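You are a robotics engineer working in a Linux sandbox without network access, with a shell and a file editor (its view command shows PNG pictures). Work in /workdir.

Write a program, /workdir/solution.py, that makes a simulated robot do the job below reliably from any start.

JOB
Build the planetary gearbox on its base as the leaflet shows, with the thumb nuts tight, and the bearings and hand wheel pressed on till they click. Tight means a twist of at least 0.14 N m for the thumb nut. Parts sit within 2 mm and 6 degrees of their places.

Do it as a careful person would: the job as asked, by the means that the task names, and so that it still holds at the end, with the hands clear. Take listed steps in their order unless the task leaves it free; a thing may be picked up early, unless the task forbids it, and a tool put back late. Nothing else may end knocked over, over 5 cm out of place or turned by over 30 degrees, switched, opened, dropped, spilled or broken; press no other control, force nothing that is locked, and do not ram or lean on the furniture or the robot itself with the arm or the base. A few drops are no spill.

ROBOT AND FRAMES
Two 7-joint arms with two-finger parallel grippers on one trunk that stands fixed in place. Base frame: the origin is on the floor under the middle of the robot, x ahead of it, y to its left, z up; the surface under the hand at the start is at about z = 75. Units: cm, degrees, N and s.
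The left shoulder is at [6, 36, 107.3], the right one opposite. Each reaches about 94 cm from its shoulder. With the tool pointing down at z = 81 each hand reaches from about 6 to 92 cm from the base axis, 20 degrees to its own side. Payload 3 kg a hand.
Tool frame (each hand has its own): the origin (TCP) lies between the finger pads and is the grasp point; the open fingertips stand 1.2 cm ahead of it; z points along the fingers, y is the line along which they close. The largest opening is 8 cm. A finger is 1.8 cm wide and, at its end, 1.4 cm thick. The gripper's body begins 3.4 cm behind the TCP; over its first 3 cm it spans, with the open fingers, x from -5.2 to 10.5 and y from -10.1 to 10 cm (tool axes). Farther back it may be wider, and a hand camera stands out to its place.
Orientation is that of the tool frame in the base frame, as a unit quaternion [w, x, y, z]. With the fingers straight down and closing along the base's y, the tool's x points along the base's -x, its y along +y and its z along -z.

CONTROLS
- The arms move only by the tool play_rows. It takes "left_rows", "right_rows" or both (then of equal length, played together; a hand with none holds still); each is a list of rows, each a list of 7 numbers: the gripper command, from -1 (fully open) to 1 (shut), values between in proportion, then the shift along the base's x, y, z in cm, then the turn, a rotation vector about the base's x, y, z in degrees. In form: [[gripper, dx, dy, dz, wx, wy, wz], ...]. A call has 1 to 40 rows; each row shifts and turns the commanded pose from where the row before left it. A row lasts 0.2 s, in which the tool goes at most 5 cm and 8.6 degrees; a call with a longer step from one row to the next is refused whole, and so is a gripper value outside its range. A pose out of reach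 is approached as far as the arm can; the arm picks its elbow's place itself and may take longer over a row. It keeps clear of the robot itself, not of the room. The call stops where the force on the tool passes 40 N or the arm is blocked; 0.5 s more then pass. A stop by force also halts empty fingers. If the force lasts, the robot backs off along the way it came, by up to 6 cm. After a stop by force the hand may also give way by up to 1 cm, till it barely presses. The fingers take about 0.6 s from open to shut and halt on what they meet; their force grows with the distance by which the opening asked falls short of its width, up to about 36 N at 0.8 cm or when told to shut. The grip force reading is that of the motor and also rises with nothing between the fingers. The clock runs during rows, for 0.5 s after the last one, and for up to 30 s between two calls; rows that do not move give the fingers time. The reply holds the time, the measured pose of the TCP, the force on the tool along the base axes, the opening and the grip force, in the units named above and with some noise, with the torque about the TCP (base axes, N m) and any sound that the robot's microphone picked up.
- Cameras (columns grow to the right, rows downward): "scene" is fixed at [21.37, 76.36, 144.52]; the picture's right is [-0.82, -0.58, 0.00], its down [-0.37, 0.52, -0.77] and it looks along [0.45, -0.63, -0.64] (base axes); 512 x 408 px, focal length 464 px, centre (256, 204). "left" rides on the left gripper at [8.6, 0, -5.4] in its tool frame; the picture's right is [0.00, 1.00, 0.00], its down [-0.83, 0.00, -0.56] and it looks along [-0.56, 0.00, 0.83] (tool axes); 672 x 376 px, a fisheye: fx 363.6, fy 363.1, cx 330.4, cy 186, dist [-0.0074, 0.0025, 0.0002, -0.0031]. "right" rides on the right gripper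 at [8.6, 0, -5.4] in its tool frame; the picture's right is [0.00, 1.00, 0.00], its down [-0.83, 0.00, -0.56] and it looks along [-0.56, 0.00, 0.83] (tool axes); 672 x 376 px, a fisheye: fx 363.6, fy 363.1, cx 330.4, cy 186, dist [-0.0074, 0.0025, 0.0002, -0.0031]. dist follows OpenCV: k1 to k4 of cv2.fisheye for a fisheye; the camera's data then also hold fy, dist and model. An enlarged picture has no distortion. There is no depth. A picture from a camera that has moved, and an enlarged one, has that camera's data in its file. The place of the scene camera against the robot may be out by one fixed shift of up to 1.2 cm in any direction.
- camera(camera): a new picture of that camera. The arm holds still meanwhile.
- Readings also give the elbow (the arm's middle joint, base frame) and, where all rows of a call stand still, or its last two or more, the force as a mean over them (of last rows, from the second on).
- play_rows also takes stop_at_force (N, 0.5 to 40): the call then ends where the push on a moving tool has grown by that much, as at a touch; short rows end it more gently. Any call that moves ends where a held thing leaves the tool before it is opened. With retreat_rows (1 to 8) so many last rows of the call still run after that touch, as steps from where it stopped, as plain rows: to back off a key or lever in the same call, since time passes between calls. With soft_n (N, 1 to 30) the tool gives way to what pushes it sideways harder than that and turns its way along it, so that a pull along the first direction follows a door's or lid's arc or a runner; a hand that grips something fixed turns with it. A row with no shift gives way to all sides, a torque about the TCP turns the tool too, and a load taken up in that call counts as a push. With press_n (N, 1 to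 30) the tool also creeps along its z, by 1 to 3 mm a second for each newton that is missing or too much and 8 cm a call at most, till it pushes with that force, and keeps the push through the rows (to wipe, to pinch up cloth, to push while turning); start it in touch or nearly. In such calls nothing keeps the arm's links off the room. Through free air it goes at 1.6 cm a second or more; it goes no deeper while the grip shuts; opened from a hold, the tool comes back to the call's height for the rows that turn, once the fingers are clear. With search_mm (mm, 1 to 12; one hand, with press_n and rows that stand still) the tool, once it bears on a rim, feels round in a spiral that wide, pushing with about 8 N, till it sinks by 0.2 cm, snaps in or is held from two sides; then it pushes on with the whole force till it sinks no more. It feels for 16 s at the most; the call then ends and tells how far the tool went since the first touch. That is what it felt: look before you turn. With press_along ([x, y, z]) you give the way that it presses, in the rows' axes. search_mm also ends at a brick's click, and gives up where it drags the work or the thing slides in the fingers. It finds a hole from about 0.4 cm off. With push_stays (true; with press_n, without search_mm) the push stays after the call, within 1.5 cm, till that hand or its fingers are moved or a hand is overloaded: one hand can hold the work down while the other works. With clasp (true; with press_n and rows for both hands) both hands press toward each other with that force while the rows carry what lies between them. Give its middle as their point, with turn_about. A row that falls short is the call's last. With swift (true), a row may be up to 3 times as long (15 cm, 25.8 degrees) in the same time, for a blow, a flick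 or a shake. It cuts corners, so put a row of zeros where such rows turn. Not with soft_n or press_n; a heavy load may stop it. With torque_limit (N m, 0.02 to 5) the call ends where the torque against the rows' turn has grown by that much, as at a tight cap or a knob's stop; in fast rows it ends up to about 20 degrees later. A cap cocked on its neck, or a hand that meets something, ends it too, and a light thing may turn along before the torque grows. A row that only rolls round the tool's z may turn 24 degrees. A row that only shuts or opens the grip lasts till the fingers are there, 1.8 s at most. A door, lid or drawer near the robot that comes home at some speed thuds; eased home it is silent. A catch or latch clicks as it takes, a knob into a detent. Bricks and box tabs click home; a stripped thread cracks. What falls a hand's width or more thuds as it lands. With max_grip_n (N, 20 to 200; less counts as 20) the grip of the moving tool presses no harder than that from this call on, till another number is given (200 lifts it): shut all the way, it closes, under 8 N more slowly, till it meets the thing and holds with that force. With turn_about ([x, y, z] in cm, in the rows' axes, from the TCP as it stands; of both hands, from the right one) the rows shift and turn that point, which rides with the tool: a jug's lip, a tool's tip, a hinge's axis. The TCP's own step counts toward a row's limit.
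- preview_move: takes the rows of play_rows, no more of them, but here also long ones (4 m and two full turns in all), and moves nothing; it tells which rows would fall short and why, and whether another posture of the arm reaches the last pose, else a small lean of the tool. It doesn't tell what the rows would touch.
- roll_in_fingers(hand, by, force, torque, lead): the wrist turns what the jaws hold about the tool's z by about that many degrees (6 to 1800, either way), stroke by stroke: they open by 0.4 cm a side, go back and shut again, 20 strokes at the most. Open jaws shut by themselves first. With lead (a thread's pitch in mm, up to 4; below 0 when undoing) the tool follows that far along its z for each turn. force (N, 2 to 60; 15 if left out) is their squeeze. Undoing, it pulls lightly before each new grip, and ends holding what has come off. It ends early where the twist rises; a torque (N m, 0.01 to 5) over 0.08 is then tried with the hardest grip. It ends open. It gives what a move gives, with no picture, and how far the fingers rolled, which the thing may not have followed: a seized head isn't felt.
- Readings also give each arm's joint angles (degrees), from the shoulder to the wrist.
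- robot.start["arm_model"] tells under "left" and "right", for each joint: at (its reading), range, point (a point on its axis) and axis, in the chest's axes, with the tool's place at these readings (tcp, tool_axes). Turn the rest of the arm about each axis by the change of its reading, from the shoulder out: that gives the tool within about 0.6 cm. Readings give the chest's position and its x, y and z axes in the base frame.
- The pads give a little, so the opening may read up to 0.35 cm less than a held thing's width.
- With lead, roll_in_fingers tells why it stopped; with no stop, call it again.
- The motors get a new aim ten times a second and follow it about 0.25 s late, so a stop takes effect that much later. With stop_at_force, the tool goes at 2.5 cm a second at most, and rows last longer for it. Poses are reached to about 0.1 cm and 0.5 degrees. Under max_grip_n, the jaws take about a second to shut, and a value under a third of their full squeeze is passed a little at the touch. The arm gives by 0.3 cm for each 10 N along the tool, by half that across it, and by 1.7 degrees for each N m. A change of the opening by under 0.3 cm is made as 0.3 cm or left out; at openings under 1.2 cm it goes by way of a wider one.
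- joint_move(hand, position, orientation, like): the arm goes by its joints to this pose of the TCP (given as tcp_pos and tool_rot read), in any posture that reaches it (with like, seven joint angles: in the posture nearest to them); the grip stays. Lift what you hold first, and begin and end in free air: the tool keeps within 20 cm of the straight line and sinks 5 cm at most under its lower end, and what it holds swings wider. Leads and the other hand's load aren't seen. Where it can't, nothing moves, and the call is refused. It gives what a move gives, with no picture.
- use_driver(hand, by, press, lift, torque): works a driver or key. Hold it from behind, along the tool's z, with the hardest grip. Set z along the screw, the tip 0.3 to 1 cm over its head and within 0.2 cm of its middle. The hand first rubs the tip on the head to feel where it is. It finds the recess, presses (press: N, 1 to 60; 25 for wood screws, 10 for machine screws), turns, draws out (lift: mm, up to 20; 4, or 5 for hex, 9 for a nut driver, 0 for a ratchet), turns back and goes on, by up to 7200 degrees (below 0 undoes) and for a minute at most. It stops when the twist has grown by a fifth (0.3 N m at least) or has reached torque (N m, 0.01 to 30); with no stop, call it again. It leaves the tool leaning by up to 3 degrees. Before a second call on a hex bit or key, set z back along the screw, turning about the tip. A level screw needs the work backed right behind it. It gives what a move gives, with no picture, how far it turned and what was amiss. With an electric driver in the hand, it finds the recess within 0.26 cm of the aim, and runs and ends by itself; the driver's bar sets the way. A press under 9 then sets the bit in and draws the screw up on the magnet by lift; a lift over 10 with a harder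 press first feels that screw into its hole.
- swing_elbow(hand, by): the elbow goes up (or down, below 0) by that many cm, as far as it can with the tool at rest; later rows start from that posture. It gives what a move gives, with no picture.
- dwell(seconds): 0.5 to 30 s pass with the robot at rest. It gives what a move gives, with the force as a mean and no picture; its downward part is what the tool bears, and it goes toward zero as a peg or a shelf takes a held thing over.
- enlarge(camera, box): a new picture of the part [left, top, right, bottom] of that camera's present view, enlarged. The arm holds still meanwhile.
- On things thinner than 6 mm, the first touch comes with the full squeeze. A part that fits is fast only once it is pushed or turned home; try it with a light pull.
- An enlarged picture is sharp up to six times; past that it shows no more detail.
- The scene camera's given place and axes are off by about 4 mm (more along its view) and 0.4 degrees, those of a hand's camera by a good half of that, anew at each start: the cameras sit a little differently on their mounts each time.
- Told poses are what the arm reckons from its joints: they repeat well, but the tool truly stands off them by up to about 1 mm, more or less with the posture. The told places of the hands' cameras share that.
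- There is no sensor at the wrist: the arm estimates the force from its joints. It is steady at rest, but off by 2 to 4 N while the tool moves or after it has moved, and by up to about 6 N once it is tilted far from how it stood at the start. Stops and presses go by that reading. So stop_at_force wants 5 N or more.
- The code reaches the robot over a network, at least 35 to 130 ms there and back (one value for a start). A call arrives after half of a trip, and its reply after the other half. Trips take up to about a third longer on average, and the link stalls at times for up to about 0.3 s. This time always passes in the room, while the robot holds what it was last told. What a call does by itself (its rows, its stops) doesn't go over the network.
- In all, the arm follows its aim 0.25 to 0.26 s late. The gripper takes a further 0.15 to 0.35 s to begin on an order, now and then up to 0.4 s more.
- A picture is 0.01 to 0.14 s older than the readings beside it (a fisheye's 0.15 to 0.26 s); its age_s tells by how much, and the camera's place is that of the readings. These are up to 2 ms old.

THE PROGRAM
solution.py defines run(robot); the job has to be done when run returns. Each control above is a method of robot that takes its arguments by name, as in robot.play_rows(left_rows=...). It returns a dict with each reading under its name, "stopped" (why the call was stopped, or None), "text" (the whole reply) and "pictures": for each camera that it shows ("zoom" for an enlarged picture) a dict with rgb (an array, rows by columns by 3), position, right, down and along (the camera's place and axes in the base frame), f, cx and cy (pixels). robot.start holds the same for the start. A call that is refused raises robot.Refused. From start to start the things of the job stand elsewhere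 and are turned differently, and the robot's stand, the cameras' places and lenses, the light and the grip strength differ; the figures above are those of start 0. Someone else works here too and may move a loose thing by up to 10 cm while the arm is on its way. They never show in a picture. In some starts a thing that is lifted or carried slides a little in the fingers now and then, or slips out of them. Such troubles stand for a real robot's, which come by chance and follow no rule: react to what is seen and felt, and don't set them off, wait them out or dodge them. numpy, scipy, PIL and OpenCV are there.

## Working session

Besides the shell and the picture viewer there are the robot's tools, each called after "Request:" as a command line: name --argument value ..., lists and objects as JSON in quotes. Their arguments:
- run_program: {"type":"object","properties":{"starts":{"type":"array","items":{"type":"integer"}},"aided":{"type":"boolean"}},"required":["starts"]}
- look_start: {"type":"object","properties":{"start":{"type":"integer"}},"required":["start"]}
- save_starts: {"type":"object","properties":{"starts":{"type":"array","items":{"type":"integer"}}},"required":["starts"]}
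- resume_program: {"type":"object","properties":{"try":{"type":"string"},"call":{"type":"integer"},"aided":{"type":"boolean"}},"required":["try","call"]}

Start 0 reads:
time_s: 0.0
left_tcp_pos: [57.43, 21.54, 107.08]
left_tool_rot: [0.0, 0.0, 1.0, 0.0]
left_wrist_force: [-0.2, 0.1, 0.1]
left_moment: [0.0, -0.01, 0.01]
left_gripper_width: 7.99
left_grip_force: 0.1
left_joint angles: [10.7, -2.2, 4.9, 121.2, 0.2, 61.0, 15.5]
left_elbow: [12.69, 34.01, 139.2]
right_tcp_pos: [61.93, -24.58, 105.88]
right_tool_rot: [0.0, 0.0, 1.0, 0.0]
right_wrist_force: [0.0, -0.1, 0.0]
right_moment: [0.02, -0.02, 0.0]
right_gripper_width: 7.99
right_grip_force: 0.1
right_joint angles: [6.9, 4.6, 4.8, 114.7, -0.5, 60.7, 11.9]
right_elbow: [16.59, -33.99, 138.08]
chest position: [0.01, 0.01, 107.29]
chest axes: [[1.0, -0.0002, 0.0], [0.0002, 1.0, 0.0], [0.0, 0.0, 1.0]]
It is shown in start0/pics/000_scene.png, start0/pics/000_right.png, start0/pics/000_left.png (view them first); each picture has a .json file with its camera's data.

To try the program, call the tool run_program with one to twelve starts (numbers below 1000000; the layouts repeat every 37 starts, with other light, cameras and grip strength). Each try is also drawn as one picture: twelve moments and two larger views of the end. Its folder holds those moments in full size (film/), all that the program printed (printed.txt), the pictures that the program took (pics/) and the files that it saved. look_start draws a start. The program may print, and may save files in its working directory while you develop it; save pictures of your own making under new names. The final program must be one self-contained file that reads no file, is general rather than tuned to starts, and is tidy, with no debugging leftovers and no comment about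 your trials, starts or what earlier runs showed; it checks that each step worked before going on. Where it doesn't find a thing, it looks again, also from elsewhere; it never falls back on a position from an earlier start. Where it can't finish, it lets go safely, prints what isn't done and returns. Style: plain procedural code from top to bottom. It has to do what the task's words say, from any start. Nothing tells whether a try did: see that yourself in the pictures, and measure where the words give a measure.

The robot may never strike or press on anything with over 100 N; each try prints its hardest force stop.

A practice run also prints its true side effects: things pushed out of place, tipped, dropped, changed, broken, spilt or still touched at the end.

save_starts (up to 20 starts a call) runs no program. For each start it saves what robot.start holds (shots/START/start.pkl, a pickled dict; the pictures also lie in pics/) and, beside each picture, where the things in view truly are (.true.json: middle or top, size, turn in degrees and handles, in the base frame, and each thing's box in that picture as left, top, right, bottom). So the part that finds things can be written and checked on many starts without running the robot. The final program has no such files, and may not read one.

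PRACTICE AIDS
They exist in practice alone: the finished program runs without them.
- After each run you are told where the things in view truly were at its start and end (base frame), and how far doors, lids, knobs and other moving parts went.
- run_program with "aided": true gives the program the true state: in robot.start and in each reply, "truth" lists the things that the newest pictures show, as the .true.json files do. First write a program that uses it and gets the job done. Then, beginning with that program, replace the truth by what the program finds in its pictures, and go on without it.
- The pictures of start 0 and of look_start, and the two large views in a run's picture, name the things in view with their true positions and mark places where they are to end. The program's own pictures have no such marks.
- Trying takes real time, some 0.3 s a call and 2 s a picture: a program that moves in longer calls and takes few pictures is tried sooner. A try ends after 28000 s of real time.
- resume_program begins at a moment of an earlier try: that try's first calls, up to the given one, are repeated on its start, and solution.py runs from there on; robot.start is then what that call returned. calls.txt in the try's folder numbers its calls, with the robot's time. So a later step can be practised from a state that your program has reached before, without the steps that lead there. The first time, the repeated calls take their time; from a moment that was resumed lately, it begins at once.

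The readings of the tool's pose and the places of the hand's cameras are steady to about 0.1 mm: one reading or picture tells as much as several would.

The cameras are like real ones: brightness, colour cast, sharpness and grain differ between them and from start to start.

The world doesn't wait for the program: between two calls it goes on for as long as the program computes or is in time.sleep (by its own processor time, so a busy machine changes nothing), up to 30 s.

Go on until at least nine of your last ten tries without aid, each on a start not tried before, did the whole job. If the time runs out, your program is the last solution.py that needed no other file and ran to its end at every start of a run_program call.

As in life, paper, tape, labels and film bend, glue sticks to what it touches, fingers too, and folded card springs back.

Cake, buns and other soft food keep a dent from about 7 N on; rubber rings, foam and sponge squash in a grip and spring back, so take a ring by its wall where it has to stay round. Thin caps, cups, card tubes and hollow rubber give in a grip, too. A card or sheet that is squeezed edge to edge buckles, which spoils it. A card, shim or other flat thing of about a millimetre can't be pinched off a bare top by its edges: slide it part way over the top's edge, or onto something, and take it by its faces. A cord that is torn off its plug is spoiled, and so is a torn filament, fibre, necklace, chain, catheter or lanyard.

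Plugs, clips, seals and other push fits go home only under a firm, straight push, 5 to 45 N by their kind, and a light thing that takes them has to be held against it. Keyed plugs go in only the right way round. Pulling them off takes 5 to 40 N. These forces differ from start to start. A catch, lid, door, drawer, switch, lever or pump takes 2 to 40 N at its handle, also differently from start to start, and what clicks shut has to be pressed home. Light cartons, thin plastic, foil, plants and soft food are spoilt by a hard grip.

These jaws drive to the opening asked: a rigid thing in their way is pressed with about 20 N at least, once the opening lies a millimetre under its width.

```bash
cd /workdir; ls -laR . | head -50; nproc; free -g; python3 -c "import sys,cv2,numpy,scipy;print(sys.version,cv2.__version__,numpy.__version__,scipy.__version__)"; cat start0/pics/*.json
```

```text
.:
total 16
drwxr-xr-x  4 agent agent 4096 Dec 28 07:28 .
drwxr-xr-x 22 root  root  4096 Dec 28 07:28 ..
drwxr-xr-x  2 agent agent 4096 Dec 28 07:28 pics
drwxr-xr-x  3 agent agent 4096 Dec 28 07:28 start0

./pics:
total 8
drwxr-xr-x 2 agent agent 4096 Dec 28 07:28 .
drwxr-xr-x 4 agent agent 4096 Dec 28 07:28 ..

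./start0:
total 12
drwxr-xr-x 3 agent agent 4096 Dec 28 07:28 .
drwxr-xr-x 4 agent agent 4096 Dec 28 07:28 ..
drwxr-xr-x 2 agent agent 4096 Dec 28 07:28 pics

./start0/pics:
total 1080
drwxr-xr-x 2 agent agent   4096 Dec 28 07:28 .
drwxr-xr-x 3 agent agent   4096 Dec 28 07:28 ..
-rw-r--r-- 1 agent agent    268 Jan  1  1970 000_left.json
-rw-r--r-- 1 agent agent 335353 Jan  1  1970 000_left.png
-rw-r--r-- 1 agent agent    270 Jan  1  1970 000_right.json
-rw-r--r-- 1 agent agent 373312 Jan  1  1970 000_right.png
-rw-r--r-- 1 agent agent    197 Jan  1  1970 000_scene.json
-rw-r--r-- 1 agent agent 371666 Jan  1  1970 000_scene.png
2
               total        used        free      shared  buff/cache   available
Mem:               3           0           3           0           0           3
Swap:              0           0           0
3.13.15 (main, Aug  5 2026, 12:25:43) [GCC 15.3.0] 4.12.0 2.3.5 1.16.1
{"position": [48.92, 21.48, 112.51], "right": [0.0019, 1.0, 0.0021], "down": [0.8264, -0.0028, 0.563], "along": [0.563, 0.0006, -0.8264], "f": 363.6, "cx": 330.4, "cy": 186.0, "fy": 363.1, "dist": [-0.0074, 0.0025, 0.0002, -0.0031], "model": "fisheye", "age_s": 0.255}{"position": [53.33, -24.51, 111.41], "right": [0.0014, 1.0, 0.002], "down": [0.8263, -0.0022, 0.5633], "along": [0.5633, 0.0007, -0.8263], "f": 363.6, "cx": 330.4, "cy": 186.0, "fy": 363.1, "dist": [-0.0074, 0.0025, 0.0002, -0.0031], "model": "fisheye", "age_s": 0.155}{"position": [21.37, 76.36, 144.52], "right": [-0.8161, -0.5779, 0.0], "down": [-0.3676, 0.5191, -0.7716], "along": [0.4459, -0.6297, -0.6361], "f": 464.0, "cx": 256.0, "cy": 204.0, "age_s": 0.029}
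```

View /workdir/start0/pics/000_scene.png

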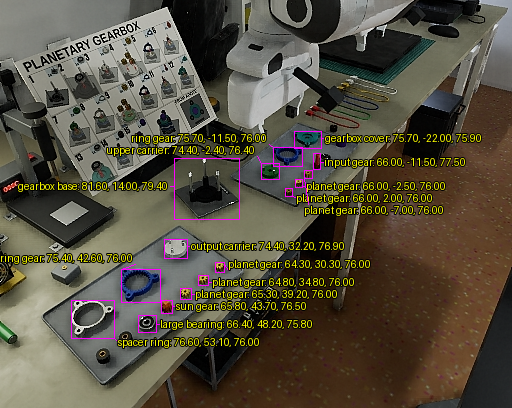

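View /workdir/start0/pics/000_right.png

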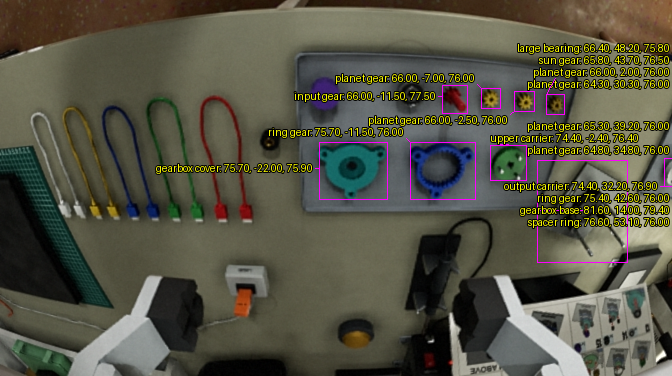

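View /workdir/start0/pics/000_left.png

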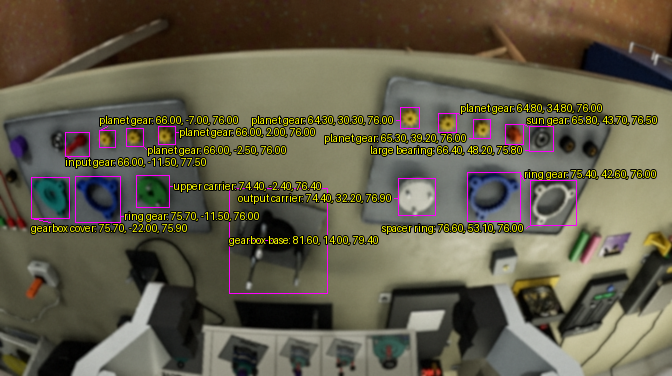

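Request:
save_starts --starts '[0,1,2,3,4,5,6,7,8,9,10,11,12,13,14,15,16,17,18,19]'

```text
shots/0: start.pkl, pics/000_scene.true.json, pics/000_right.true.json, pics/000_left.true.json
shots/1: start.pkl, pics/000_scene.true.json, pics/000_right.true.json, pics/000_left.true.json
shots/2: start.pkl, pics/000_scene.true.json, pics/000_right.true.json, pics/000_left.true.json
shots/3: start.pkl, pics/000_scene.true.json, pics/000_right.true.json, pics/000_left.true.json
shots/4: start.pkl, pics/000_scene.true.json, pics/000_right.true.json, pics/000_left.true.json
shots/5: start.pkl, pics/000_scene.true.json, pics/000_right.true.json, pics/000_left.true.json
shots/6: start.pkl, pics/000_scene.true.json, pics/000_right.true.json, pics/000_left.true.json
shots/7: start.pkl, pics/000_scene.true.json, pics/000_right.true.json, pics/000_left.true.json
shots/8: start.pkl, pics/000_scene.true.json, pics/000_right.true.json, pics/000_left.true.json
shots/9: start.pkl, pics/000_scene.true.json, pics/000_right.true.json, pics/000_left.true.json
shots/10: start.pkl, pics/000_scene.true.json, pics/000_right.true.json, pics/000_left.true.json
shots/11: start.pkl, pics/000_scene.true.json, pics/000_right.true.json, pics/000_left.true.json
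shots/12: start.pkl, pics/000_scene.true.json, pics/000_right.true.json, pics/000_left.true.json
shots/13: start.pkl, pics/000_scene.true.json, pics/000_right.true.json, pics/000_left.true.json
shots/14: start.pkl, pics/000_scene.true.json, pics/000_right.true.json, pics/000_left.true.json
shots/15: start.pkl, pics/000_scene.true.json, pics/000_right.true.json, pics/000_left.true.json
shots/16: start.pkl, pics/000_scene.true.json, pics/000_right.true.json, pics/000_left.true.json
shots/17: start.pkl, pics/000_scene.true.json, pics/000_right.true.json, pics/000_left.true.json
shots/18: start.pkl, pics/000_scene.true.json, pics/000_right.true.json, pics/000_left.true.json
shots/19: start.pkl, pics/000_scene.true.json, pics/000_right.true.json, pics/000_left.true.json
```

Request:
look_start --start 1

```text
time_s: 0.0
left_tcp_pos: [59.81, 15.31, 105.15]
left_tool_rot: [0.0, 0.0, 1.0, 0.0]
left_wrist_force: [0.0, 0.0, 0.0]
left_moment: [0.01, -0.01, 0.0]
left_gripper_width: 8.0
left_grip_force: 0.0
left_joint angles: [16.9, 5.9, 4.2, 114.0, -0.5, 60.1, 21.4]
left_elbow: [16.81, 32.11, 137.88]
right_tcp_pos: [56.87, -37.58, 106.45]
right_tool_rot: [0.0, 0.001, 1.0, 0.0]
right_wrist_force: [-0.1, 0.1, 0.1]
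right_moment: [-0.01, 0.0, 0.0]
right_gripper_width: 8.0
right_grip_force: 0.1
right_joint angles: [-2.6, -6.1, 0.8, 126.7, 0.1, 59.4, -1.7]
right_elbow: [10.81, -36.13, 139.61]
chest position: [-0.01, -0.03, 107.31]
chest axes: [[1.0, -0.0002, 0.0], [0.0002, 1.0, 0.0], [0.0, 0.0, 1.0]]
pictures: runs/002_start1/pics/000_scene.png, runs/002_start1/pics/000_right.png, runs/002_start1/pics/000_left.png
```

```bash
cd /workdir; ls -R shots/0 runs; cat shots/0/pics/000_left.true.json; echo; cat shots/0/pics/000_scene.true.json; python3 -c "
import pickle
d=pickle.load(open('shots/0/start.pkl','rb'))
for k,v in d.items():
    if k!='pictures': print(k,':',v)
"
```

```text
runs:
002_start1

runs/002_start1:
pics

runs/002_start1/pics:
000_left.json
000_left.png
000_right.json
000_right.png
000_scene.json
000_scene.png

shots/0:
pics
start.pkl

shots/0/pics:
000_left.json
000_left.png
000_left.true.json
000_right.json
000_right.png
000_right.true.json
000_scene.json
000_scene.png
000_scene.true.json
{"time_s": 0.0, "things": [{"name": "gearbox base", "centre": [81.6, 14.0, 79.4], "size": [12.0, 11.0, 8.9], "yaw": -20.0, "tilt": 0, "foot_top_z": [75.0, 83.9], "box": [229, 188, 327, 293]}, {"name": "output carrier", "centre": [74.4, 32.2, 76.9], "size": [4.5, 4.5, 2.9], "yaw": -97.0, "tilt": 0, "foot_top_z": [75.5, 78.4], "box": [398, 178, 435, 215]}, {"name": "upper carrier", "centre": [74.4, -2.4, 76.4], "size": [4.5, 4.5, 2.1], "yaw": 73.0, "tilt": 0, "foot_top_z": [75.4, 77.5], "box": [136, 175, 169, 207]}, {"name": "planet gear", "centre": [65.3, 39.2, 76.0], "size": [1.8, 1.9, 1.2], "yaw": -97.0, "tilt": 0, "foot_top_z": [75.4, 76.6], "box": [473, 119, 490, 138]}, {"name": "planet gear", "centre": [64.8, 34.8, 76.0], "size": [1.8, 1.9, 1.2], "yaw": -80.0, "tilt": 0, "foot_top_z":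 [75.4, 76.6], "box": [438, 113, 456, 132]}, {"name": "planet gear", "centre": [64.3, 30.3, 76.0], "size": [1.8, 1.9, 1.2], "yaw": -63.0, "tilt": 0, "foot_top_z": [75.4, 76.6], "box": [400, 107, 419, 128]}, {"name": "ring gear", "centre": [75.4, 42.6, 76.0], "size": [7.6, 7.3, 1.2], "yaw": -97.0, "tilt": 0, "foot_top_z": [75.4, 76.6], "box": [467, 172, 520, 221]}, {"name": "planet gear", "centre": [66.0, 2.0, 76.0], "size": [1.8, 1.9, 1.2], "yaw": -90.0, "tilt": 0, "foot_top_z": [75.4, 76.6], "box": [158, 126, 175, 144]}, {"name": "planet gear", "centre": [66.0, -2.5, 76.0], "size": [1.8, 1.9, 1.2], "yaw": -73.0, "tilt": 0, "foot_top_z": [75.4, 76.6], "box": [126, 128, 143, 146]}, {"name": "planet gear", "centre": [66.0, -7.0, 76.0], "size": [1.8, 1.9, 1.2], "yaw": -56.0, "tilt": 0, "foot_top_z": [75.4, 76.6], "box": [99, 130, 115, 147]}, {"name": "ring gear", "centre": [75.7, -11.5, 76.0], "size": [7.6, 7.3, 1.2], "yaw": -90.0, "tilt": 0, "foot_top_z": [75.4, 76.6], "box": [75, 176, 120, 222]}, {"name": "sun gear", "centre": [65.8, 43.7, 76.5], "size": [1.8, 1.9, 2.3], "yaw": -97.0, "tilt": 0, "foot_top_z": [75.4, 77.7], "box": [505, 124, 523, 144]}, {"name": "input gear", "centre": [66.0, -11.5, 77.5], "size": [1.8, 1.9, 4.1], "yaw": -90.0, "tilt": 0, "foot_top_z": [75.4, 79.5], "box": [65, 132, 89, 156]}, {"name": "spacer ring", "centre": [76.6, 53.1, 76.0], "size": [7.6, 7.3, 1.1], "yaw": -97.0, "tilt": 0, "foot_top_z": [75.4, 76.5], "box": [530, 180, 576, 225]}, {"name": "gearbox cover", "centre": [75.7, -22.0, 75.9], "size": [7.6, 7.3, 1.0], "yaw": -90.0, "tilt": 0, "foot_top_z": [75.4, 76.4], "box": [31, 177, 69, 218]}, {"name": "large bearing", "centre": [66.4, 48.2, 75.8], "size": [3.0, 3.0, 0.9], "yaw": -97.0, "tilt": 0, "foot_top_z": [75.4, 76.3], "box": [529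, 126, 553, 151]}]}
{"time_s": 0.0, "things": [{"name": "gearbox base", "centre": [81.6, 14.0, 79.4], "size": [12.0, 11.0, 8.9], "yaw": -20.0, "tilt": 0, "foot_top_z": [75.0, 83.9], "box": [174, 158, 239, 219]}, {"name": "output carrier", "centre": [74.4, 32.2, 76.9], "size": [4.5, 4.5, 2.9], "yaw": -97.0, "tilt": 0, "foot_top_z": [75.5, 78.4], "box": [164, 239, 187, 258]}, {"name": "upper carrier", "centre": [74.4, -2.4, 76.4], "size": [4.5, 4.5, 2.1], "yaw": 73.0, "tilt": 0, "foot_top_z": [75.4, 77.5], "box": [261, 163, 279, 179]}, {"name": "planet gear", "centre": [65.3, 39.2, 76.0], "size": [1.8, 1.9, 1.2], "yaw": -97.0, "tilt": 0, "foot_top_z": [75.4, 76.6], "box": [180, 288, 191, 299]}, {"name": "planet gear", "centre": [64.8, 34.8, 76.0], "size": [1.8, 1.9, 1.2], "yaw": -80.0, "tilt": 0, "foot_top_z": [75.4, 76.6], "box": [198, 275, 208, 285]}, {"name": "planet gear", "centre": [64.3, 30.3, 76.0], "size": [1.8, 1.9, 1.2], "yaw": -63.0, "tilt": 0, "foot_top_z": [75.4, 76.6], "box": [215, 262, 224, 272]}, {"name": "ring gear", "centre": [75.4, 42.6, 76.0], "size": [7.6, 7.3, 1.2], "yaw": -97.0, "tilt": 0, "foot_top_z": [75.4, 76.6], "box": [121, 269, 160, 302]}, {"name": "planet gear", "centre": [66.0, 2.0, 76.0], "size": [1.8, 1.9, 1.2], "yaw": -90.0, "tilt": 0, "foot_top_z": [75.4, 76.6], "box": [285, 188, 292, 196]}, {"name": "planet gear", "centre": [66.0, -2.5, 76.0], "size": [1.8, 1.9, 1.2], "yaw": -73.0, "tilt": 0, "foot_top_z": [75.4, 76.6], "box": [295, 179, 302, 187]}, {"name": "planet gear", "centre": [66.0, -7.0, 76.0], "size": [1.8, 1.9, 1.2], "yaw": -56.0, "tilt": 0, "foot_top_z": [75.4, 76.6], "box": [304, 170, 312, 178]}, {"name": "ring gear", "centre": [75.7, -11.5, 76.0], "size": [7.6, 7.3, 1.2], "yaw": -90.0, "tilt": 0, "foot_top_z": [75.4, 76.6],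 "box": [273, 147, 302, 166]}, {"name": "sun gear", "centre": [65.8, 43.7, 76.5], "size": [1.8, 1.9, 2.3], "yaw": -97.0, "tilt": 0, "foot_top_z": [75.4, 77.7], "box": [161, 300, 172, 313]}, {"name": "input gear", "centre": [66.0, -11.5, 77.5], "size": [1.8, 1.9, 4.1], "yaw": -90.0, "tilt": 0, "foot_top_z": [75.4, 79.5], "box": [313, 153, 320, 169]}, {"name": "spacer ring", "centre": [76.6, 53.1, 76.0], "size": [7.6, 7.3, 1.1], "yaw": -97.0, "tilt": 0, "foot_top_z": [75.4, 76.5], "box": [71, 300, 114, 338]}, {"name": "gearbox cover", "centre": [75.7, -22.0, 75.9], "size": [7.6, 7.3, 1.0], "yaw": -90.0, "tilt": 0, "foot_top_z": [75.4, 76.4], "box": [294, 131, 321, 148]}, {"name": "large bearing", "centre": [66.4, 48.2, 75.8], "size": [3.0, 3.0, 0.9], "yaw": -97.0, "tilt": 0, "foot_top_z": [75.4, 76.3], "box": [138, 315, 156, 332]}]}stopped : None
text : time_s: 0.0
left_tcp_pos: [57.43, 21.54, 107.08]
left_tool_rot: [0.0, 0.0, 1.0, 0.0]
left_wrist_force: [-0.2, 0.1, 0.1]
left_moment: [0.0, -0.01, 0.01]
left_gripper_width: 7.99
left_grip_force: 0.1
left_joint angles: [10.7, -2.2, 4.9, 121.2, 0.2, 61.0, 15.5]
left_elbow: [12.69, 34.01, 139.2]
right_tcp_pos: [61.93, -24.58, 105.88]
right_tool_rot: [0.0, 0.0, 1.0, 0.0]
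right_wrist_force: [0.0, -0.1, 0.0]
right_moment: [0.02, -0.02, 0.0]
right_gripper_width: 7.99
right_grip_force: 0.1
right_joint angles: [6.9, 4.6, 4.8, 114.7, -0.5, 60.7, 11.9]
right_elbow: [16.59, -33.99, 138.08]
chest position: [0.01, 0.01, 107.29]
chest axes: [[1.0, -0.0002, 0.0], [0.0002, 1.0, 0.0], [0.0, 0.0, 1.0]]
time_s : 0.0
left_tcp_pos : [57.43, 21.54, 107.08]
left_tool_rot : [0.0, 0.0, 1.0, 0.0]
left_wrist_force : [-0.2, 0.1, 0.1]
left_moment : [0.0, -0.01, 0.01]
left_gripper_width : 7.99
left_grip_force : 0.1
left_joint angles : [10.7, -2.2, 4.9, 121.2, 0.2, 61.0, 15.5]
left_elbow : [12.69, 34.01, 139.2]
right_tcp_pos : [61.93, -24.58, 105.88]
right_tool_rot : [0.0, 0.0, 1.0, 0.0]
right_wrist_force : [0.0, -0.1, 0.0]
right_moment : [0.02, -0.02, 0.0]
right_gripper_width : 7.99
right_grip_force : 0.1
right_joint angles : [6.9, 4.6, 4.8, 114.7, -0.5, 60.7, 11.9]
right_elbow : [16.59, -33.99, 138.08]
chest position : [0.01, 0.01, 107.29]
chest axes : [[1.0, -0.0002, 0.0], [0.0002, 1.0, 0.0], [0.0, 0.0, 1.0]]
arm_model : {'left': {'at': [10.74, -2.22, 4.92, 121.22, 0.2, 60.97, 15.54], 'range': [[-164.0, 164.0], [-99.0, 99.0], [-164.0, 164.0], [6.0, 174.0], [-164.0, 164.0], [-33.0, 179.0], [-209.0, 119.0]], 'point': [[6.0, 36.0, 0.0], [6.0, 36.0, 0.0], [4.8, 36.23, 31.58], [12.74, 34.0, 31.89], [48.94, 23.9, 20.48], [48.94, 23.9, 20.48], [57.42, 21.54, 9.79]], 'axis': [[0.0, 0.0, -1.0], [0.1863, 0.9825, 0.0], [0.038, -0.0072, -0.9993], [0.2698, 0.9629, 0.0033], [-0.8425, 0.2344, 0.485], [0.2682, 0.9634, 0.0002], [-0.0003, -0.0001, 1.0]], 'slides': [False, False, False, False, False, False, False], 'tcp': [57.42, 21.54, -0.21], 'tool_axes': [[-1.0, 0.0004, -0.0003], [0.0004, 1.0, 0.0001], [0.0003, 0.0001, -1.0]]}, 'right': {'at': [6.86, 4.62, 4.8, 114.67, -0.46, 60.7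, 11.88], 'range': [[-164.0, 164.0], [-99.0, 99.0], [-164.0, 164.0], [6.0, 174.0], [-164.0, 164.0], [-33.0, 179.0], [-209.0, 119.0]], 'point': [[6.0, -36.0, 0.0], [6.0, -36.0, 0.0], [8.52, -35.7, 31.5], [16.58, -34.03, 30.84], [53.32, -26.37, 19.26], [53.32, -26.37, 19.26], [61.94, -24.56, 8.57]], 'axis': [[0.0, 0.0, 1.0], [-0.1195, 0.9928, 0.0], [0.0799, 0.0096, 0.9968], [-0.202, 0.9794, 0.0067], [0.8537, 0.1794, -0.4889], [-0.2058, 0.9786, -0.0003], [0.0006, -0.0001, -1.0]], 'slides': [False, False, False, False, False, False, False], 'tcp': [61.94, -24.57, -1.43], 'tool_axes': [[-1.0, 0.0, -0.0006], [0.0, 1.0, -0.0001], [0.0006, -0.0001, -1.0]]}}
```

View /workdir/runs/002_start1/pics/000_scene.png

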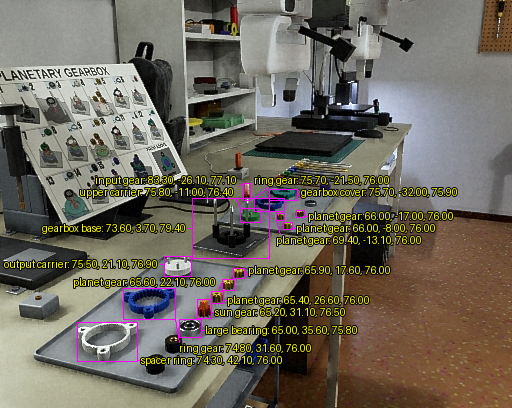

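```bash
cd /workdir; mkdir -p tools tmp; cat > tools/sheet.py <<'E'
import sys,cv2,numpy as np
out=sys.argv[1]; cols=int(sys.argv[2]); sc=float(sys.argv[3]); fs=sys.argv[4:]
ims=[cv2.imread(f) for f in fs]
h=max(i.shape[0] for i in ims); w=max(i.shape[1] for i in ims)
h=int(h*sc);w=int(w*sc)
rows=(len(ims)+cols-1)//cols
S=np.zeros((rows*h,cols*w,3),np.uint8)
for k,(i,f) in enumerate(zip(ims,fs)):
    i=cv2.resize(i,(int(i.shape[1]*sc),int(i.shape[0]*sc)),interpolation=cv2.INTER_AREA if sc<1 else cv2.INTER_CUBIC)
    cv2.putText(i,f.replace('shots/','').replace('/pics/','/').replace('runs/','')[-28:],(3,14),0,0.45,(0,255,255),1)
    S[k//cols*h:k//cols*h+i.shape[0],k%cols*w:k%cols*w+i.shape[1]]=i
cv2.imwrite(out,S)
E
python3 tools/sheet.py tmp/a.png 3 1 $(for i in 0 1 2 3 4 5 6 7 8 9 10 11; do echo shots/$i/pics/000_left.png; done)
python3 - <<'E'
import json,pickle
for s in range(20):
    T={}
    for c in ['scene','left','right']:
        for t in json.load(open(f'shots/{s}/pics/000_{c}.true.json'))['things']:
            T[(t['name'],tuple(t['centre']))]=t
    d=pickle.load(open(f'shots/{s}/start.pkl','rb'))
    print(s,len(T),d['left_tcp_pos'],d['right_tcp_pos'],d['pictures']['scene']['position'])
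    print('   ',' | '.join(f"{k[0].replace(' gear','').replace('gearbox ','')} {k[1][0]},{k[1][1]} y{t['yaw']:.0f}"+(f" t{t['tilt']}" if t['tilt'] else '') for k,t in sorted(T.items())))
E
```

```text
0 16 [57.43, 21.54, 107.08] [61.93, -24.58, 105.88] [ 21.37  76.36 144.52]
    base 81.6,14.0 y-20 | cover 75.7,-22.0 y-90 | input 66.0,-11.5 y-90 | large bearing 66.4,48.2 y-97 | output carrier 74.4,32.2 y-97 | planet 64.3,30.3 y-63 | planet 64.8,34.8 y-80 | planet 65.3,39.2 y-97 | planet 66.0,-7.0 y-56 | planet 66.0,-2.5 y-73 | planet 66.0,2.0 y-90 | ring 75.4,42.6 y-97 | ring 75.7,-11.5 y-90 | spacer ring 76.6,53.1 y-97 | sun 65.8,43.7 y-97 | upper carrier 74.4,-2.4 y73
1 16 [59.81, 15.31, 105.15] [56.87, -37.58, 106.45] [ 34.97  85.72 111.27]
    base 73.6,3.7 y-94 | cover 75.7,-32.0 y-90 | input 83.3,-26.1 y-136 | large bearing 65.0,35.6 y-87 | output carrier 75.5,21.1 y-87 | planet 65.4,26.6 y-87 | planet 65.6,22.1 y-70 | planet 65.9,17.6 y-53 | planet 66.0,-17.0 y-56 | planet 66.0,-8.0 y-90 | planet 69.4,-13.1 y166 | ring 74.8,31.6 y-87 | ring 75.7,-21.5 y-90 | spacer ring 74.3,42.1 y-87 | sun 65.2,31.1 y-87 | upper carrier 75.8,-11.0 y-90
2 16 [65.47, 11.75, 111.67] [53.44, -31.7, 107.43] [ 47.86  64.44 157.96]
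    base 77.8,3.4 y96 | cover 75.7,-32.0 y-90 | input 66.0,-21.5 y-90 | large bearing 64.0,34.1 y-87 | output carrier 74.5,19.5 y-87 | planet 64.5,25.0 y-87 | planet 64.7,20.6 y-70 | planet 64.9,16.1 y-53 | planet 66.0,-17.0 y-56 | planet 66.0,-8.0 y-90 | planet 68.6,-12.7 y-100 | ring 73.9,30.0 y-87 | ring 75.7,-21.5 y-90 | spacer ring 73.4,40.5 y-87 | sun 64.3,29.5 y-87 | upper carrier 77.7,-12.1 y47
3 16 [56.6, 21.44, 106.63] [50.22, -32.14, 105.68] [ 28.59  80.24 140.01]
    base 72.3,11.5 y171 | cover 72.7,-27.6 y-89 | input 61.5,-19.2 y83 | large bearing 61.0,41.8 y-93 | output carrier 69.9,26.3 y-93 | planet 59.9,23.8 y-59 | planet 60.2,28.3 y-76 | planet 60.4,32.8 y-93 | planet 61.0,-7.5 y-73 | planet 61.0,-3.0 y-90 | planet 62.9,-15.7 y-96 | ring 70.3,36.8 y-93 | ring 70.7,-16.5 y-90 | spacer ring 70.9,47.2 y-93 | sun 60.7,37.3 y-93 | upper carrier 69.6,-5.2 y148
4 16 [40.66, 5.8, 107.31] [42.9, -28.27, 101.65] [ 40.05  82.39 112.09]
    base 78.5,-2.0 y-92 | cover 80.7,-37.0 y-90 | input 74.7,-46.7 y14 | large bearing 72.0,30.0 y-96 | output carrier 80.1,14.0 y-96 | planet 70.1,12.1 y-62 | planet 70.5,16.5 y-79 | planet 71.0,-13.0 y-90 | planet 71.0,21.0 y-96 | planet 76.8,-17.3 y-7 | planet 88.3,-34.8 y-20 | ring 78.0,-25.0 y77 | ring 81.1,24.5 y-96 | spacer ring 82.2,34.9 y-96 | sun 71.5,25.5 y-96 | upper carrier 81.8,-15.5 y-173
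5 16 [50.47, 17.62, 110.99] [45.77, -32.49, 106.55] [ 52.13 -58.11 162.08]
    base 75.6,4.5 y84 | cover 75.7,-32.0 y-90 | input 66.0,-21.5 y-90 | large bearing 67.5,34.8 y-89 | output carrier 77.4,19.9 y-89 | planet 66.0,-8.0 y-90 | planet 67.2,-16.3 y100 | planet 67.5,25.7 y-89 | planet 67.6,21.2 y-72 | planet 67.7,16.7 y-55 | planet 77.5,-39.3 y-175 | ring 76.9,-19.6 y176 | ring 77.2,30.4 y-89 | spacer ring 77.1,40.9 y-89 | sun 67.5,30.2 y-89 | upper carrier 75.8,-11.0 y-90
6 16 [41.06, 59.11, 108.15] [45.72, -27.94, 110.16] [ 21.78  59.87 170.38]
    base 80.5,5.0 y1 | cover 85.7,-32.0 y-90 | input 81.7,-40.1 y-32 | large bearing 76.7,34.6 y-91 | output carrier 86.2,19.5 y-91 | planet 76.0,-8.0 y-90 | planet 76.4,16.6 y-57 | planet 76.4,21.1 y-74 | planet 76.5,25.6 y-91 | planet 78.7,-19.6 y7 | planet 79.6,-24.3 y-26 | ring 85.7,-21.5 y-90 | ring 86.2,30.0 y-91 | spacer ring 86.4,40.5 y-91 | sun 76.6,30.1 y-91 | upper carrier 85.8,-11.0 y-90
7 16 [48.2, 19.04, 106.1] [51.71, -16.8, 107.61] [ 45.98  44.65 179.98]
    base 75.5,15.3 y-102 | cover 70.7,-22.0 y-90 | input 65.5,-2.7 y-57 | large bearing 63.0,48.8 y-90 | output carrier 72.9,33.8 y-90 | planet 61.0,-7.0 y-56 | planet 61.0,-2.5 y-73 | planet 61.0,2.0 y-90 | planet 63.1,35.2 y-73 | planet 63.1,39.7 y-90 | planet 63.2,30.7 y-56 | ring 70.7,-11.5 y-90 | ring 72.7,44.3 y-90 | spacer ring 72.6,54.8 y-90 | sun 63.1,44.2 y-90 | upper carrier 70.8,-1.0 y-90
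8 16 [62.84, 20.09, 102.01] [52.7, -34.43, 103.8] [  5.61  95.22 158.71]
    base 79.5,5.9 y-87 | cover 75.7,-32.0 y-90 | input 66.0,-21.5 y-90 | large bearing 66.7,39.0 y-90 | output carrier 76.4,24.0 y-90 | planet 66.0,-17.0 y-56 | planet 66.0,-8.0 y-90 | planet 66.6,21.0 y-56 | planet 66.6,25.5 y-73 | planet 66.6,30.0 y-90 | planet 83.3,-33.1 y-40 | ring 76.3,34.5 y-90 | ring 77.3,-19.6 y9 | spacer ring 76.4,45.0 y-90 | sun 66.7,34.5 y-90 | upper carrier 71.4,-10.5 y-84
9 16 [53.9, 12.07, 109.39] [53.31, -38.84, 104.31] [  7.35  83.38 171.11]
    base 74.3,0.0 y83 | cover 70.7,-37.0 y-90 | input 63.0,-26.5 y-120 | large bearing 62.1,31.8 y-96 | output carrier 70.2,15.9 y-96 | planet 60.2,13.9 y-62 | planet 60.7,18.4 y-79 | planet 61.0,-13.0 y-90 | planet 61.1,22.9 y-96 | planet 63.9,-20.5 y-39 | planet 71.1,-45.9 y79 | ring 70.7,-26.5 y-90 | ring 71.2,26.3 y-96 | spacer ring 72.3,36.8 y-96 | sun 61.6,27.3 y-96 | upper carrier 70.8,-16.0 y-90
10 16 [49.72, 20.71, 103.8] [52.98, -26.45, 109.65] [ 40.54 -62.36 196.62]
    base 80.0,11.4 y11 | cover 86.1,-28.4 y-1 | input 79.4,-16.6 y-125 | large bearing 77.3,41.7 y-94 | output carrier 86.1,26.1 y-94 | planet 76.0,-12.0 y-56 | planet 76.0,-7.5 y-73 | planet 76.0,-3.0 y-90 | planet 76.1,23.8 y-60 | planet 76.4,28.3 y-77 | planet 76.7,32.8 y-94 | ring 85.7,-16.5 y-90 | ring 86.7,36.6 y-94 | spacer ring 87.4,47.1 y-94 | sun 77.0,37.2 y-94 | upper carrier 87.5,-5.8 y-114
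11 16 [60.56, 27.32, 109.8] [52.59, -23.37, 107.77] [  5.83  82.65 125.83]
    base 75.8,13.9 y11 | cover 72.4,-23.2 y-150 | input 61.2,-12.7 y-90 | large bearing 60.9,48.8 y-94 | output carrier 69.7,33.2 y-94 | planet 59.7,30.8 y-60 | planet 60.0,35.3 y-77 | planet 60.3,39.8 y-94 | planet 61.2,-3.7 y-73 | planet 61.2,0.8 y-90 | planet 62.9,-8.9 y86 | ring 70.2,43.7 y-94 | ring 71.2,-11.5 y20 | spacer ring 70.9,54.2 y-94 | sun 60.6,44.3 y-94 | upper carrier 71.0,-2.1 y-90
12 16 [62.31, 25.55, 110.22] [47.53, -23.42, 105.46] [ 43.18  76.13 151.19]
    base 73.6,10.3 y111 | cover 76.8,-26.3 y93 | input 66.0,-16.5 y-90 | large bearing 64.9,41.4 y-93 | output carrier 74.0,25.9 y-93 | planet 64.1,23.4 y-59 | planet 64.3,27.9 y-76 | planet 64.5,32.4 y-93 | planet 66.0,-3.0 y-90 | planet 66.1,-6.2 y-99 | planet 82.8,-19.5 y152 | ring 74.4,36.4 y-93 | ring 75.7,-16.5 y-90 | spacer ring 74.9,46.9 y-93 | sun 64.7,36.9 y-93 | upper carrier 75.2,-7.9 y69
13 16 [61.5, 25.62, 101.72] [46.31, -24.85, 105.6] [ 57.71 -13.76 185.38]
    base 76.9,10.6 y-23 | cover 80.7,-27.0 y-90 | input 71.3,-36.4 y124 | large bearing 68.5,41.6 y-91 | output carrier 78.1,26.5 y-91 | planet 68.3,23.6 y-57 | planet 68.4,28.1 y-74 | planet 68.4,32.6 y-91 | planet 71.0,-12.0 y-56 | planet 71.0,-7.5 y-73 | planet 71.0,-3.0 y-90 | ring 78.1,37.0 y-91 | ring 80.7,-16.5 y-90 | spacer ring 78.3,47.5 y-91 | sun 68.5,37.1 y-91 | upper carrier 78.7,-5.6 y-135
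14 16 [56.46, 21.5, 106.82] [56.87, -17.45, 110.32] [  5.89  80.82 179.43]
    base 75.4,15.3 y84 | cover 75.7,-22.0 y-90 | input 69.2,-15.4 y-117 | large bearing 66.7,45.8 y-87 | output carrier 77.3,31.4 y-87 | planet 66.0,-7.0 y-56 | planet 66.0,2.0 y-90 | planet 67.2,36.8 y-87 | planet 67.4,32.3 y-70 | planet 67.5,-3.2 y1 | planet 67.7,27.8 y-53 | ring 75.7,-11.5 y-90 | ring 76.6,41.8 y-87 | spacer ring 76.0,52.3 y-87 | sun 66.9,41.3 y-87 | upper carrier 76.0,-3.2 y66
15 16 [55.19, 33.54, 111.27] [66.21, -20.19, 109.18] [ 22.92  81.39 146.69]
    base 77.5,21.0 y-86 | cover 76.3,-16.7 y-89 | input 66.8,-26.1 y-90 | large bearing 65.3,50.7 y-89 | output carrier 75.3,35.8 y-89 | planet 65.4,41.7 y-89 | planet 65.5,32.7 y-55 | planet 65.5,37.2 y-72 | planet 66.2,7.1 y-89 | planet 66.3,2.6 y-72 | planet 67.9,-1.5 y130 | ring 75.0,46.3 y-89 | ring 76.1,-6.2 y-89 | spacer ring 75.0,56.8 y-89 | sun 65.4,46.2 y-89 | upper carrier 77.3,3.1 y-111
16 16 [59.63, 16.61, 108.81] [50.32, -28.67, 108.54] [ 53.92 -65.53 148.78]
    base 80.3,10.6 y-10 | cover 85.7,-27.0 y-90 | input 93.0,-29.8 y-140 | large bearing 74.3,43.4 y-89 | output carrier 84.3,28.6 y-89 | planet 74.4,34.4 y-89 | planet 74.5,29.9 y-72 | planet 74.6,25.4 y-55 | planet 76.0,-16.8 y47 | planet 76.0,-3.0 y-90 | planet 80.0,-8.3 y-5 | ring 84.0,39.1 y-89 | ring 85.7,-16.5 y-90 | spacer ring 83.8,49.6 y-89 | sun 74.3,38.9 y-89 | upper carrier 85.8,-6.0 y-90
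17 16 [64.21, 22.86, 109.4] [61.39, -33.31, 110.77] [  8.59  73.77 121.06]
    base 74.8,5.1 y-148 | cover 70.7,-32.0 y-90 | input 65.6,-12.6 y178 | large bearing 61.6,37.5 y-91 | output carrier 71.1,22.4 y-91 | planet 61.0,-12.5 y-73 | planet 61.0,-8.0 y-90 | planet 61.3,19.5 y-57 | planet 61.4,24.0 y-74 | planet 61.4,28.5 y-91 | planet 63.4,-19.4 y-33 | ring 70.7,-21.5 y-90 | ring 71.2,32.9 y-91 | spacer ring 71.3,43.4 y-91 | sun 61.5,33.0 y-91 | upper carrier 70.8,-11.0 y-90
18 16 [53.75, 21.44, 107.38] [62.74, -26.12, 108.0] [ 43.31  63.89 162.48]
    base 80.1,10.1 y-173 | cover 80.7,-27.0 y-90 | input 73.8,-25.2 y5 | large bearing 71.7,42.4 y-98 | output carrier 79.2,26.1 y-98 | planet 69.0,24.5 y-64 | planet 69.7,29.0 y-81 | planet 70.3,33.4 y-98 | planet 71.0,-3.0 y-90 | planet 73.9,-29.1 y87 | planet 76.5,-7.5 y-44 | ring 80.6,36.5 y-98 | ring 80.7,-16.5 y-90 | spacer ring 82.1,46.9 y-98 | sun 71.0,37.9 y-98 | upper carrier 83.9,-8.0 y1
19 16 [57.3, 21.64, 101.96] [57.47, -31.19, 108.89] [ 44.97  32.43 178.6 ]
    base 76.9,13.9 y-77 | cover 74.5,-23.0 y-8 | input 71.0,-11.5 y-90 | large bearing 71.8,44.7 y-91 | output carrier 81.4,29.5 y-91 | planet 71.0,2.0 y-90 | planet 71.6,26.6 y-57 | planet 71.6,31.1 y-74 | planet 71.7,35.6 y-91 | planet 82.3,-18.5 y14 | planet 88.1,-16.4 y-5 | ring 80.7,-11.5 y-90 | ring 81.4,40.0 y-91 | spacer ring 81.5,50.5 y-91 | sun 71.7,40.1 y-91 | upper carrier 77.4,-1.7 y-81
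```

View /workdir/tmp/a.png

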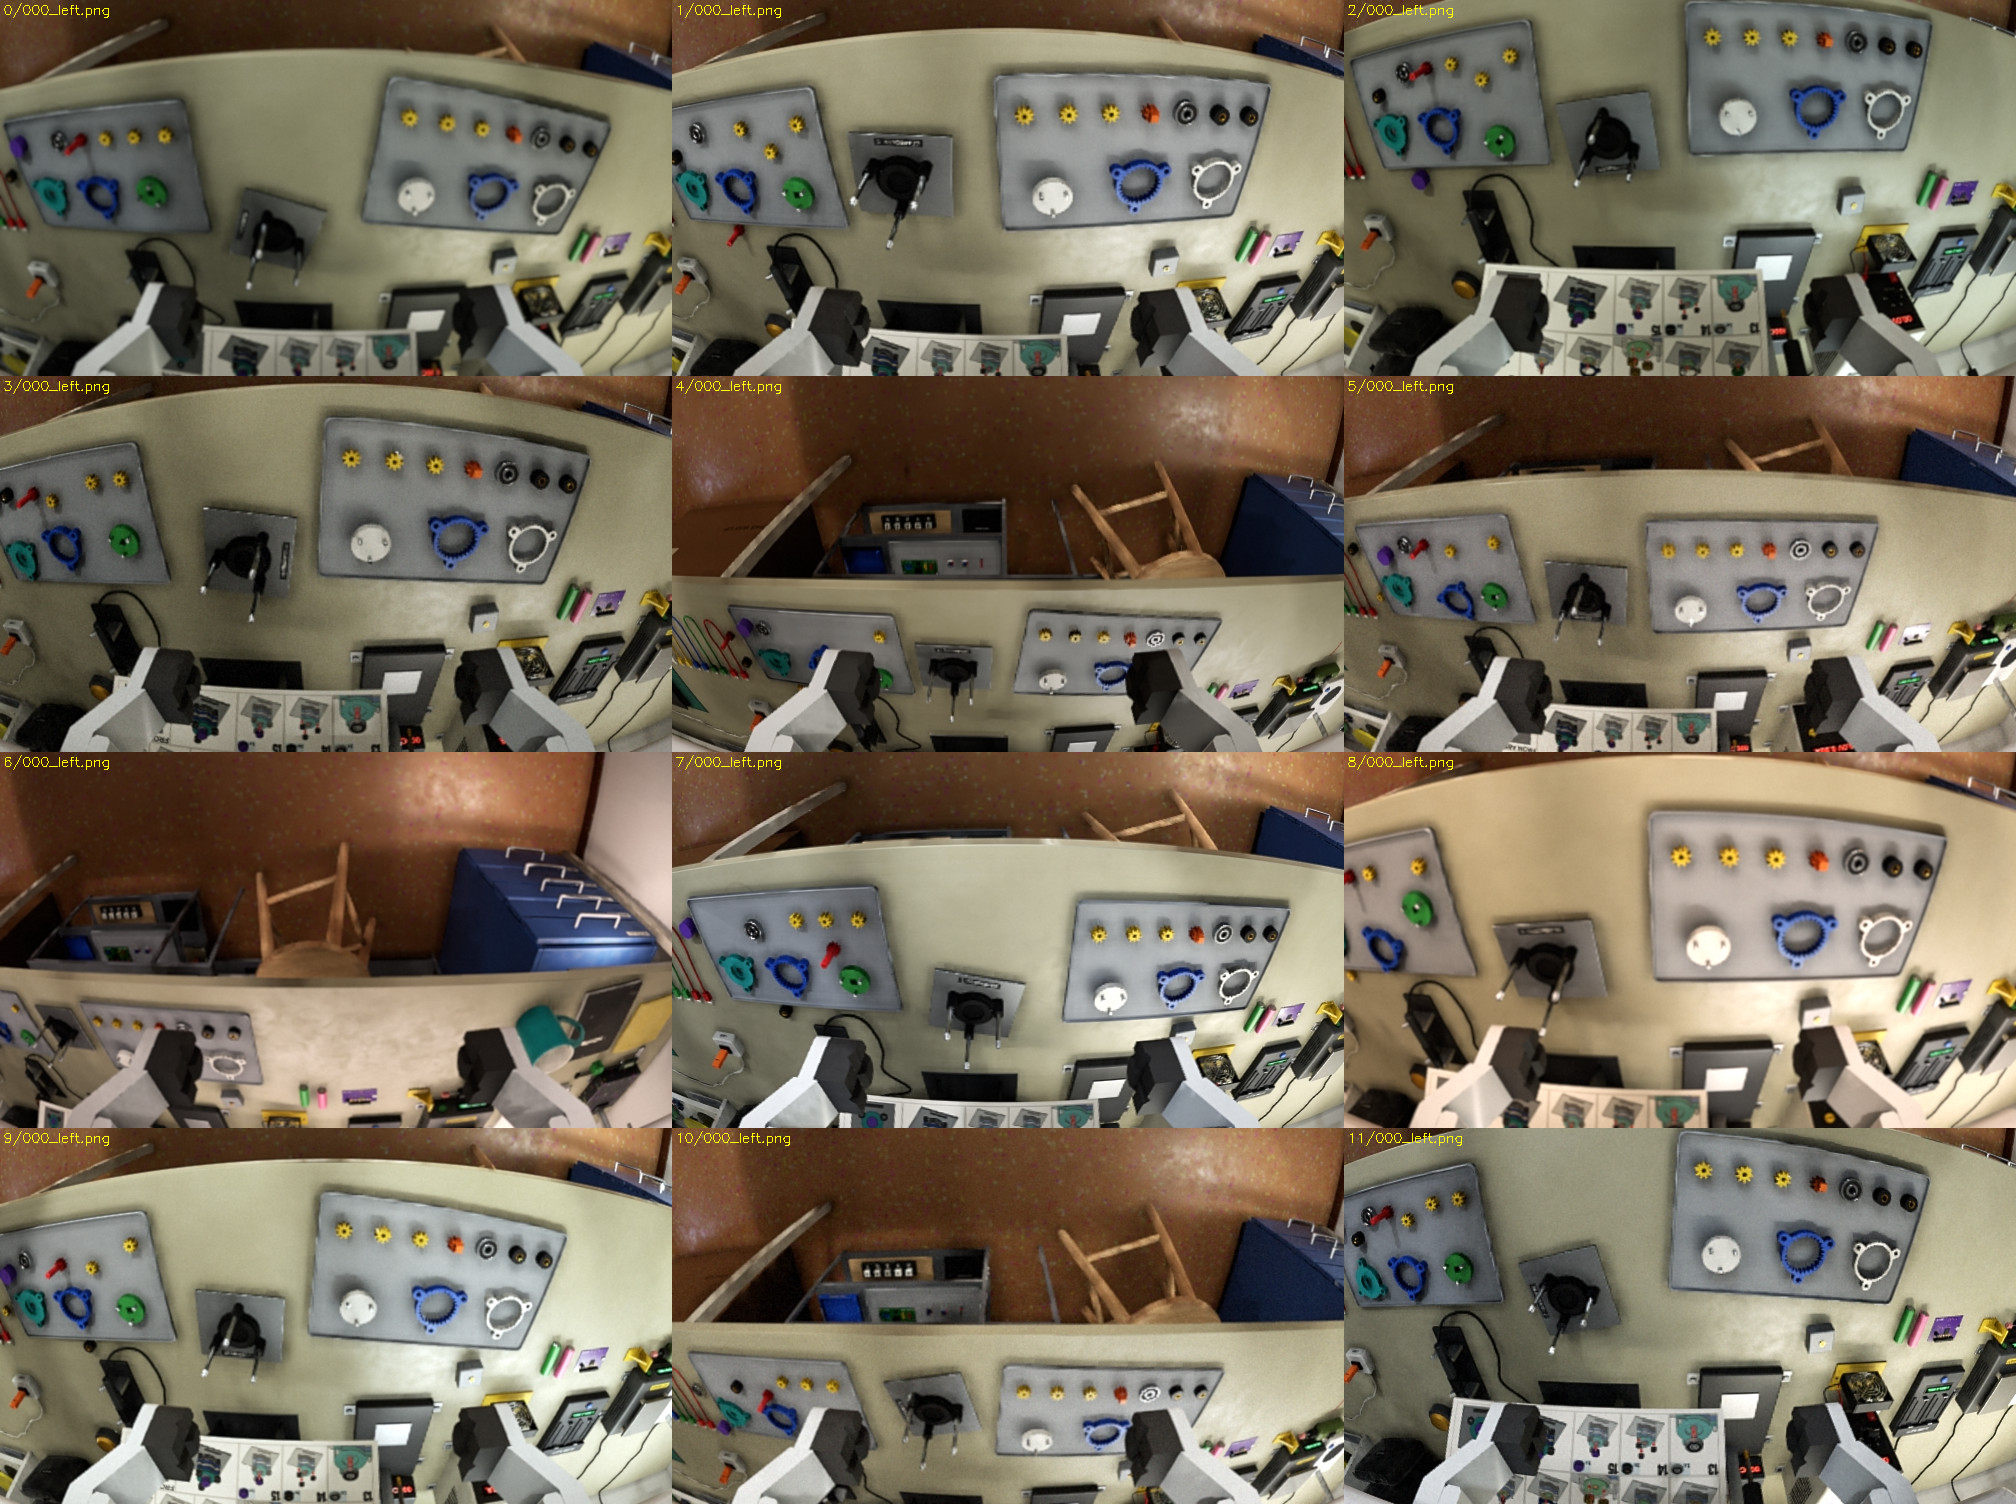

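```bash
cd /workdir; cat > solution.py <<'E'
import numpy as np
def run(robot):
    r=robot.enlarge(camera="scene", box=[0,0,230,200]); print(r['text']); z=r['pictures']['zoom']; print({k:(v if k!='rgb' else v.shape) for k,v in z.items()})
    for b in ([15,45,115,125],[75,25,175,105],[115,0,215,80],[45,90,145,170],[105,65,205,145],[140,60,230,140],[60,130,160,210],[165,150,250,225]):
        robot.enlarge(camera="scene", box=b)
    for b in ([220,180,340,300],[390,95,500,225],[490,100,620,235],[90,115,190,225],[0,115,110,225]):
        r=robot.enlarge(camera="left", box=b); z=r['pictures']['zoom']; print({k:(v if k!='rgb' else v.shape) for k,v in z.items()})
    print(r['text'])
    print(dir(robot))
E
```

```text
(no output)
```

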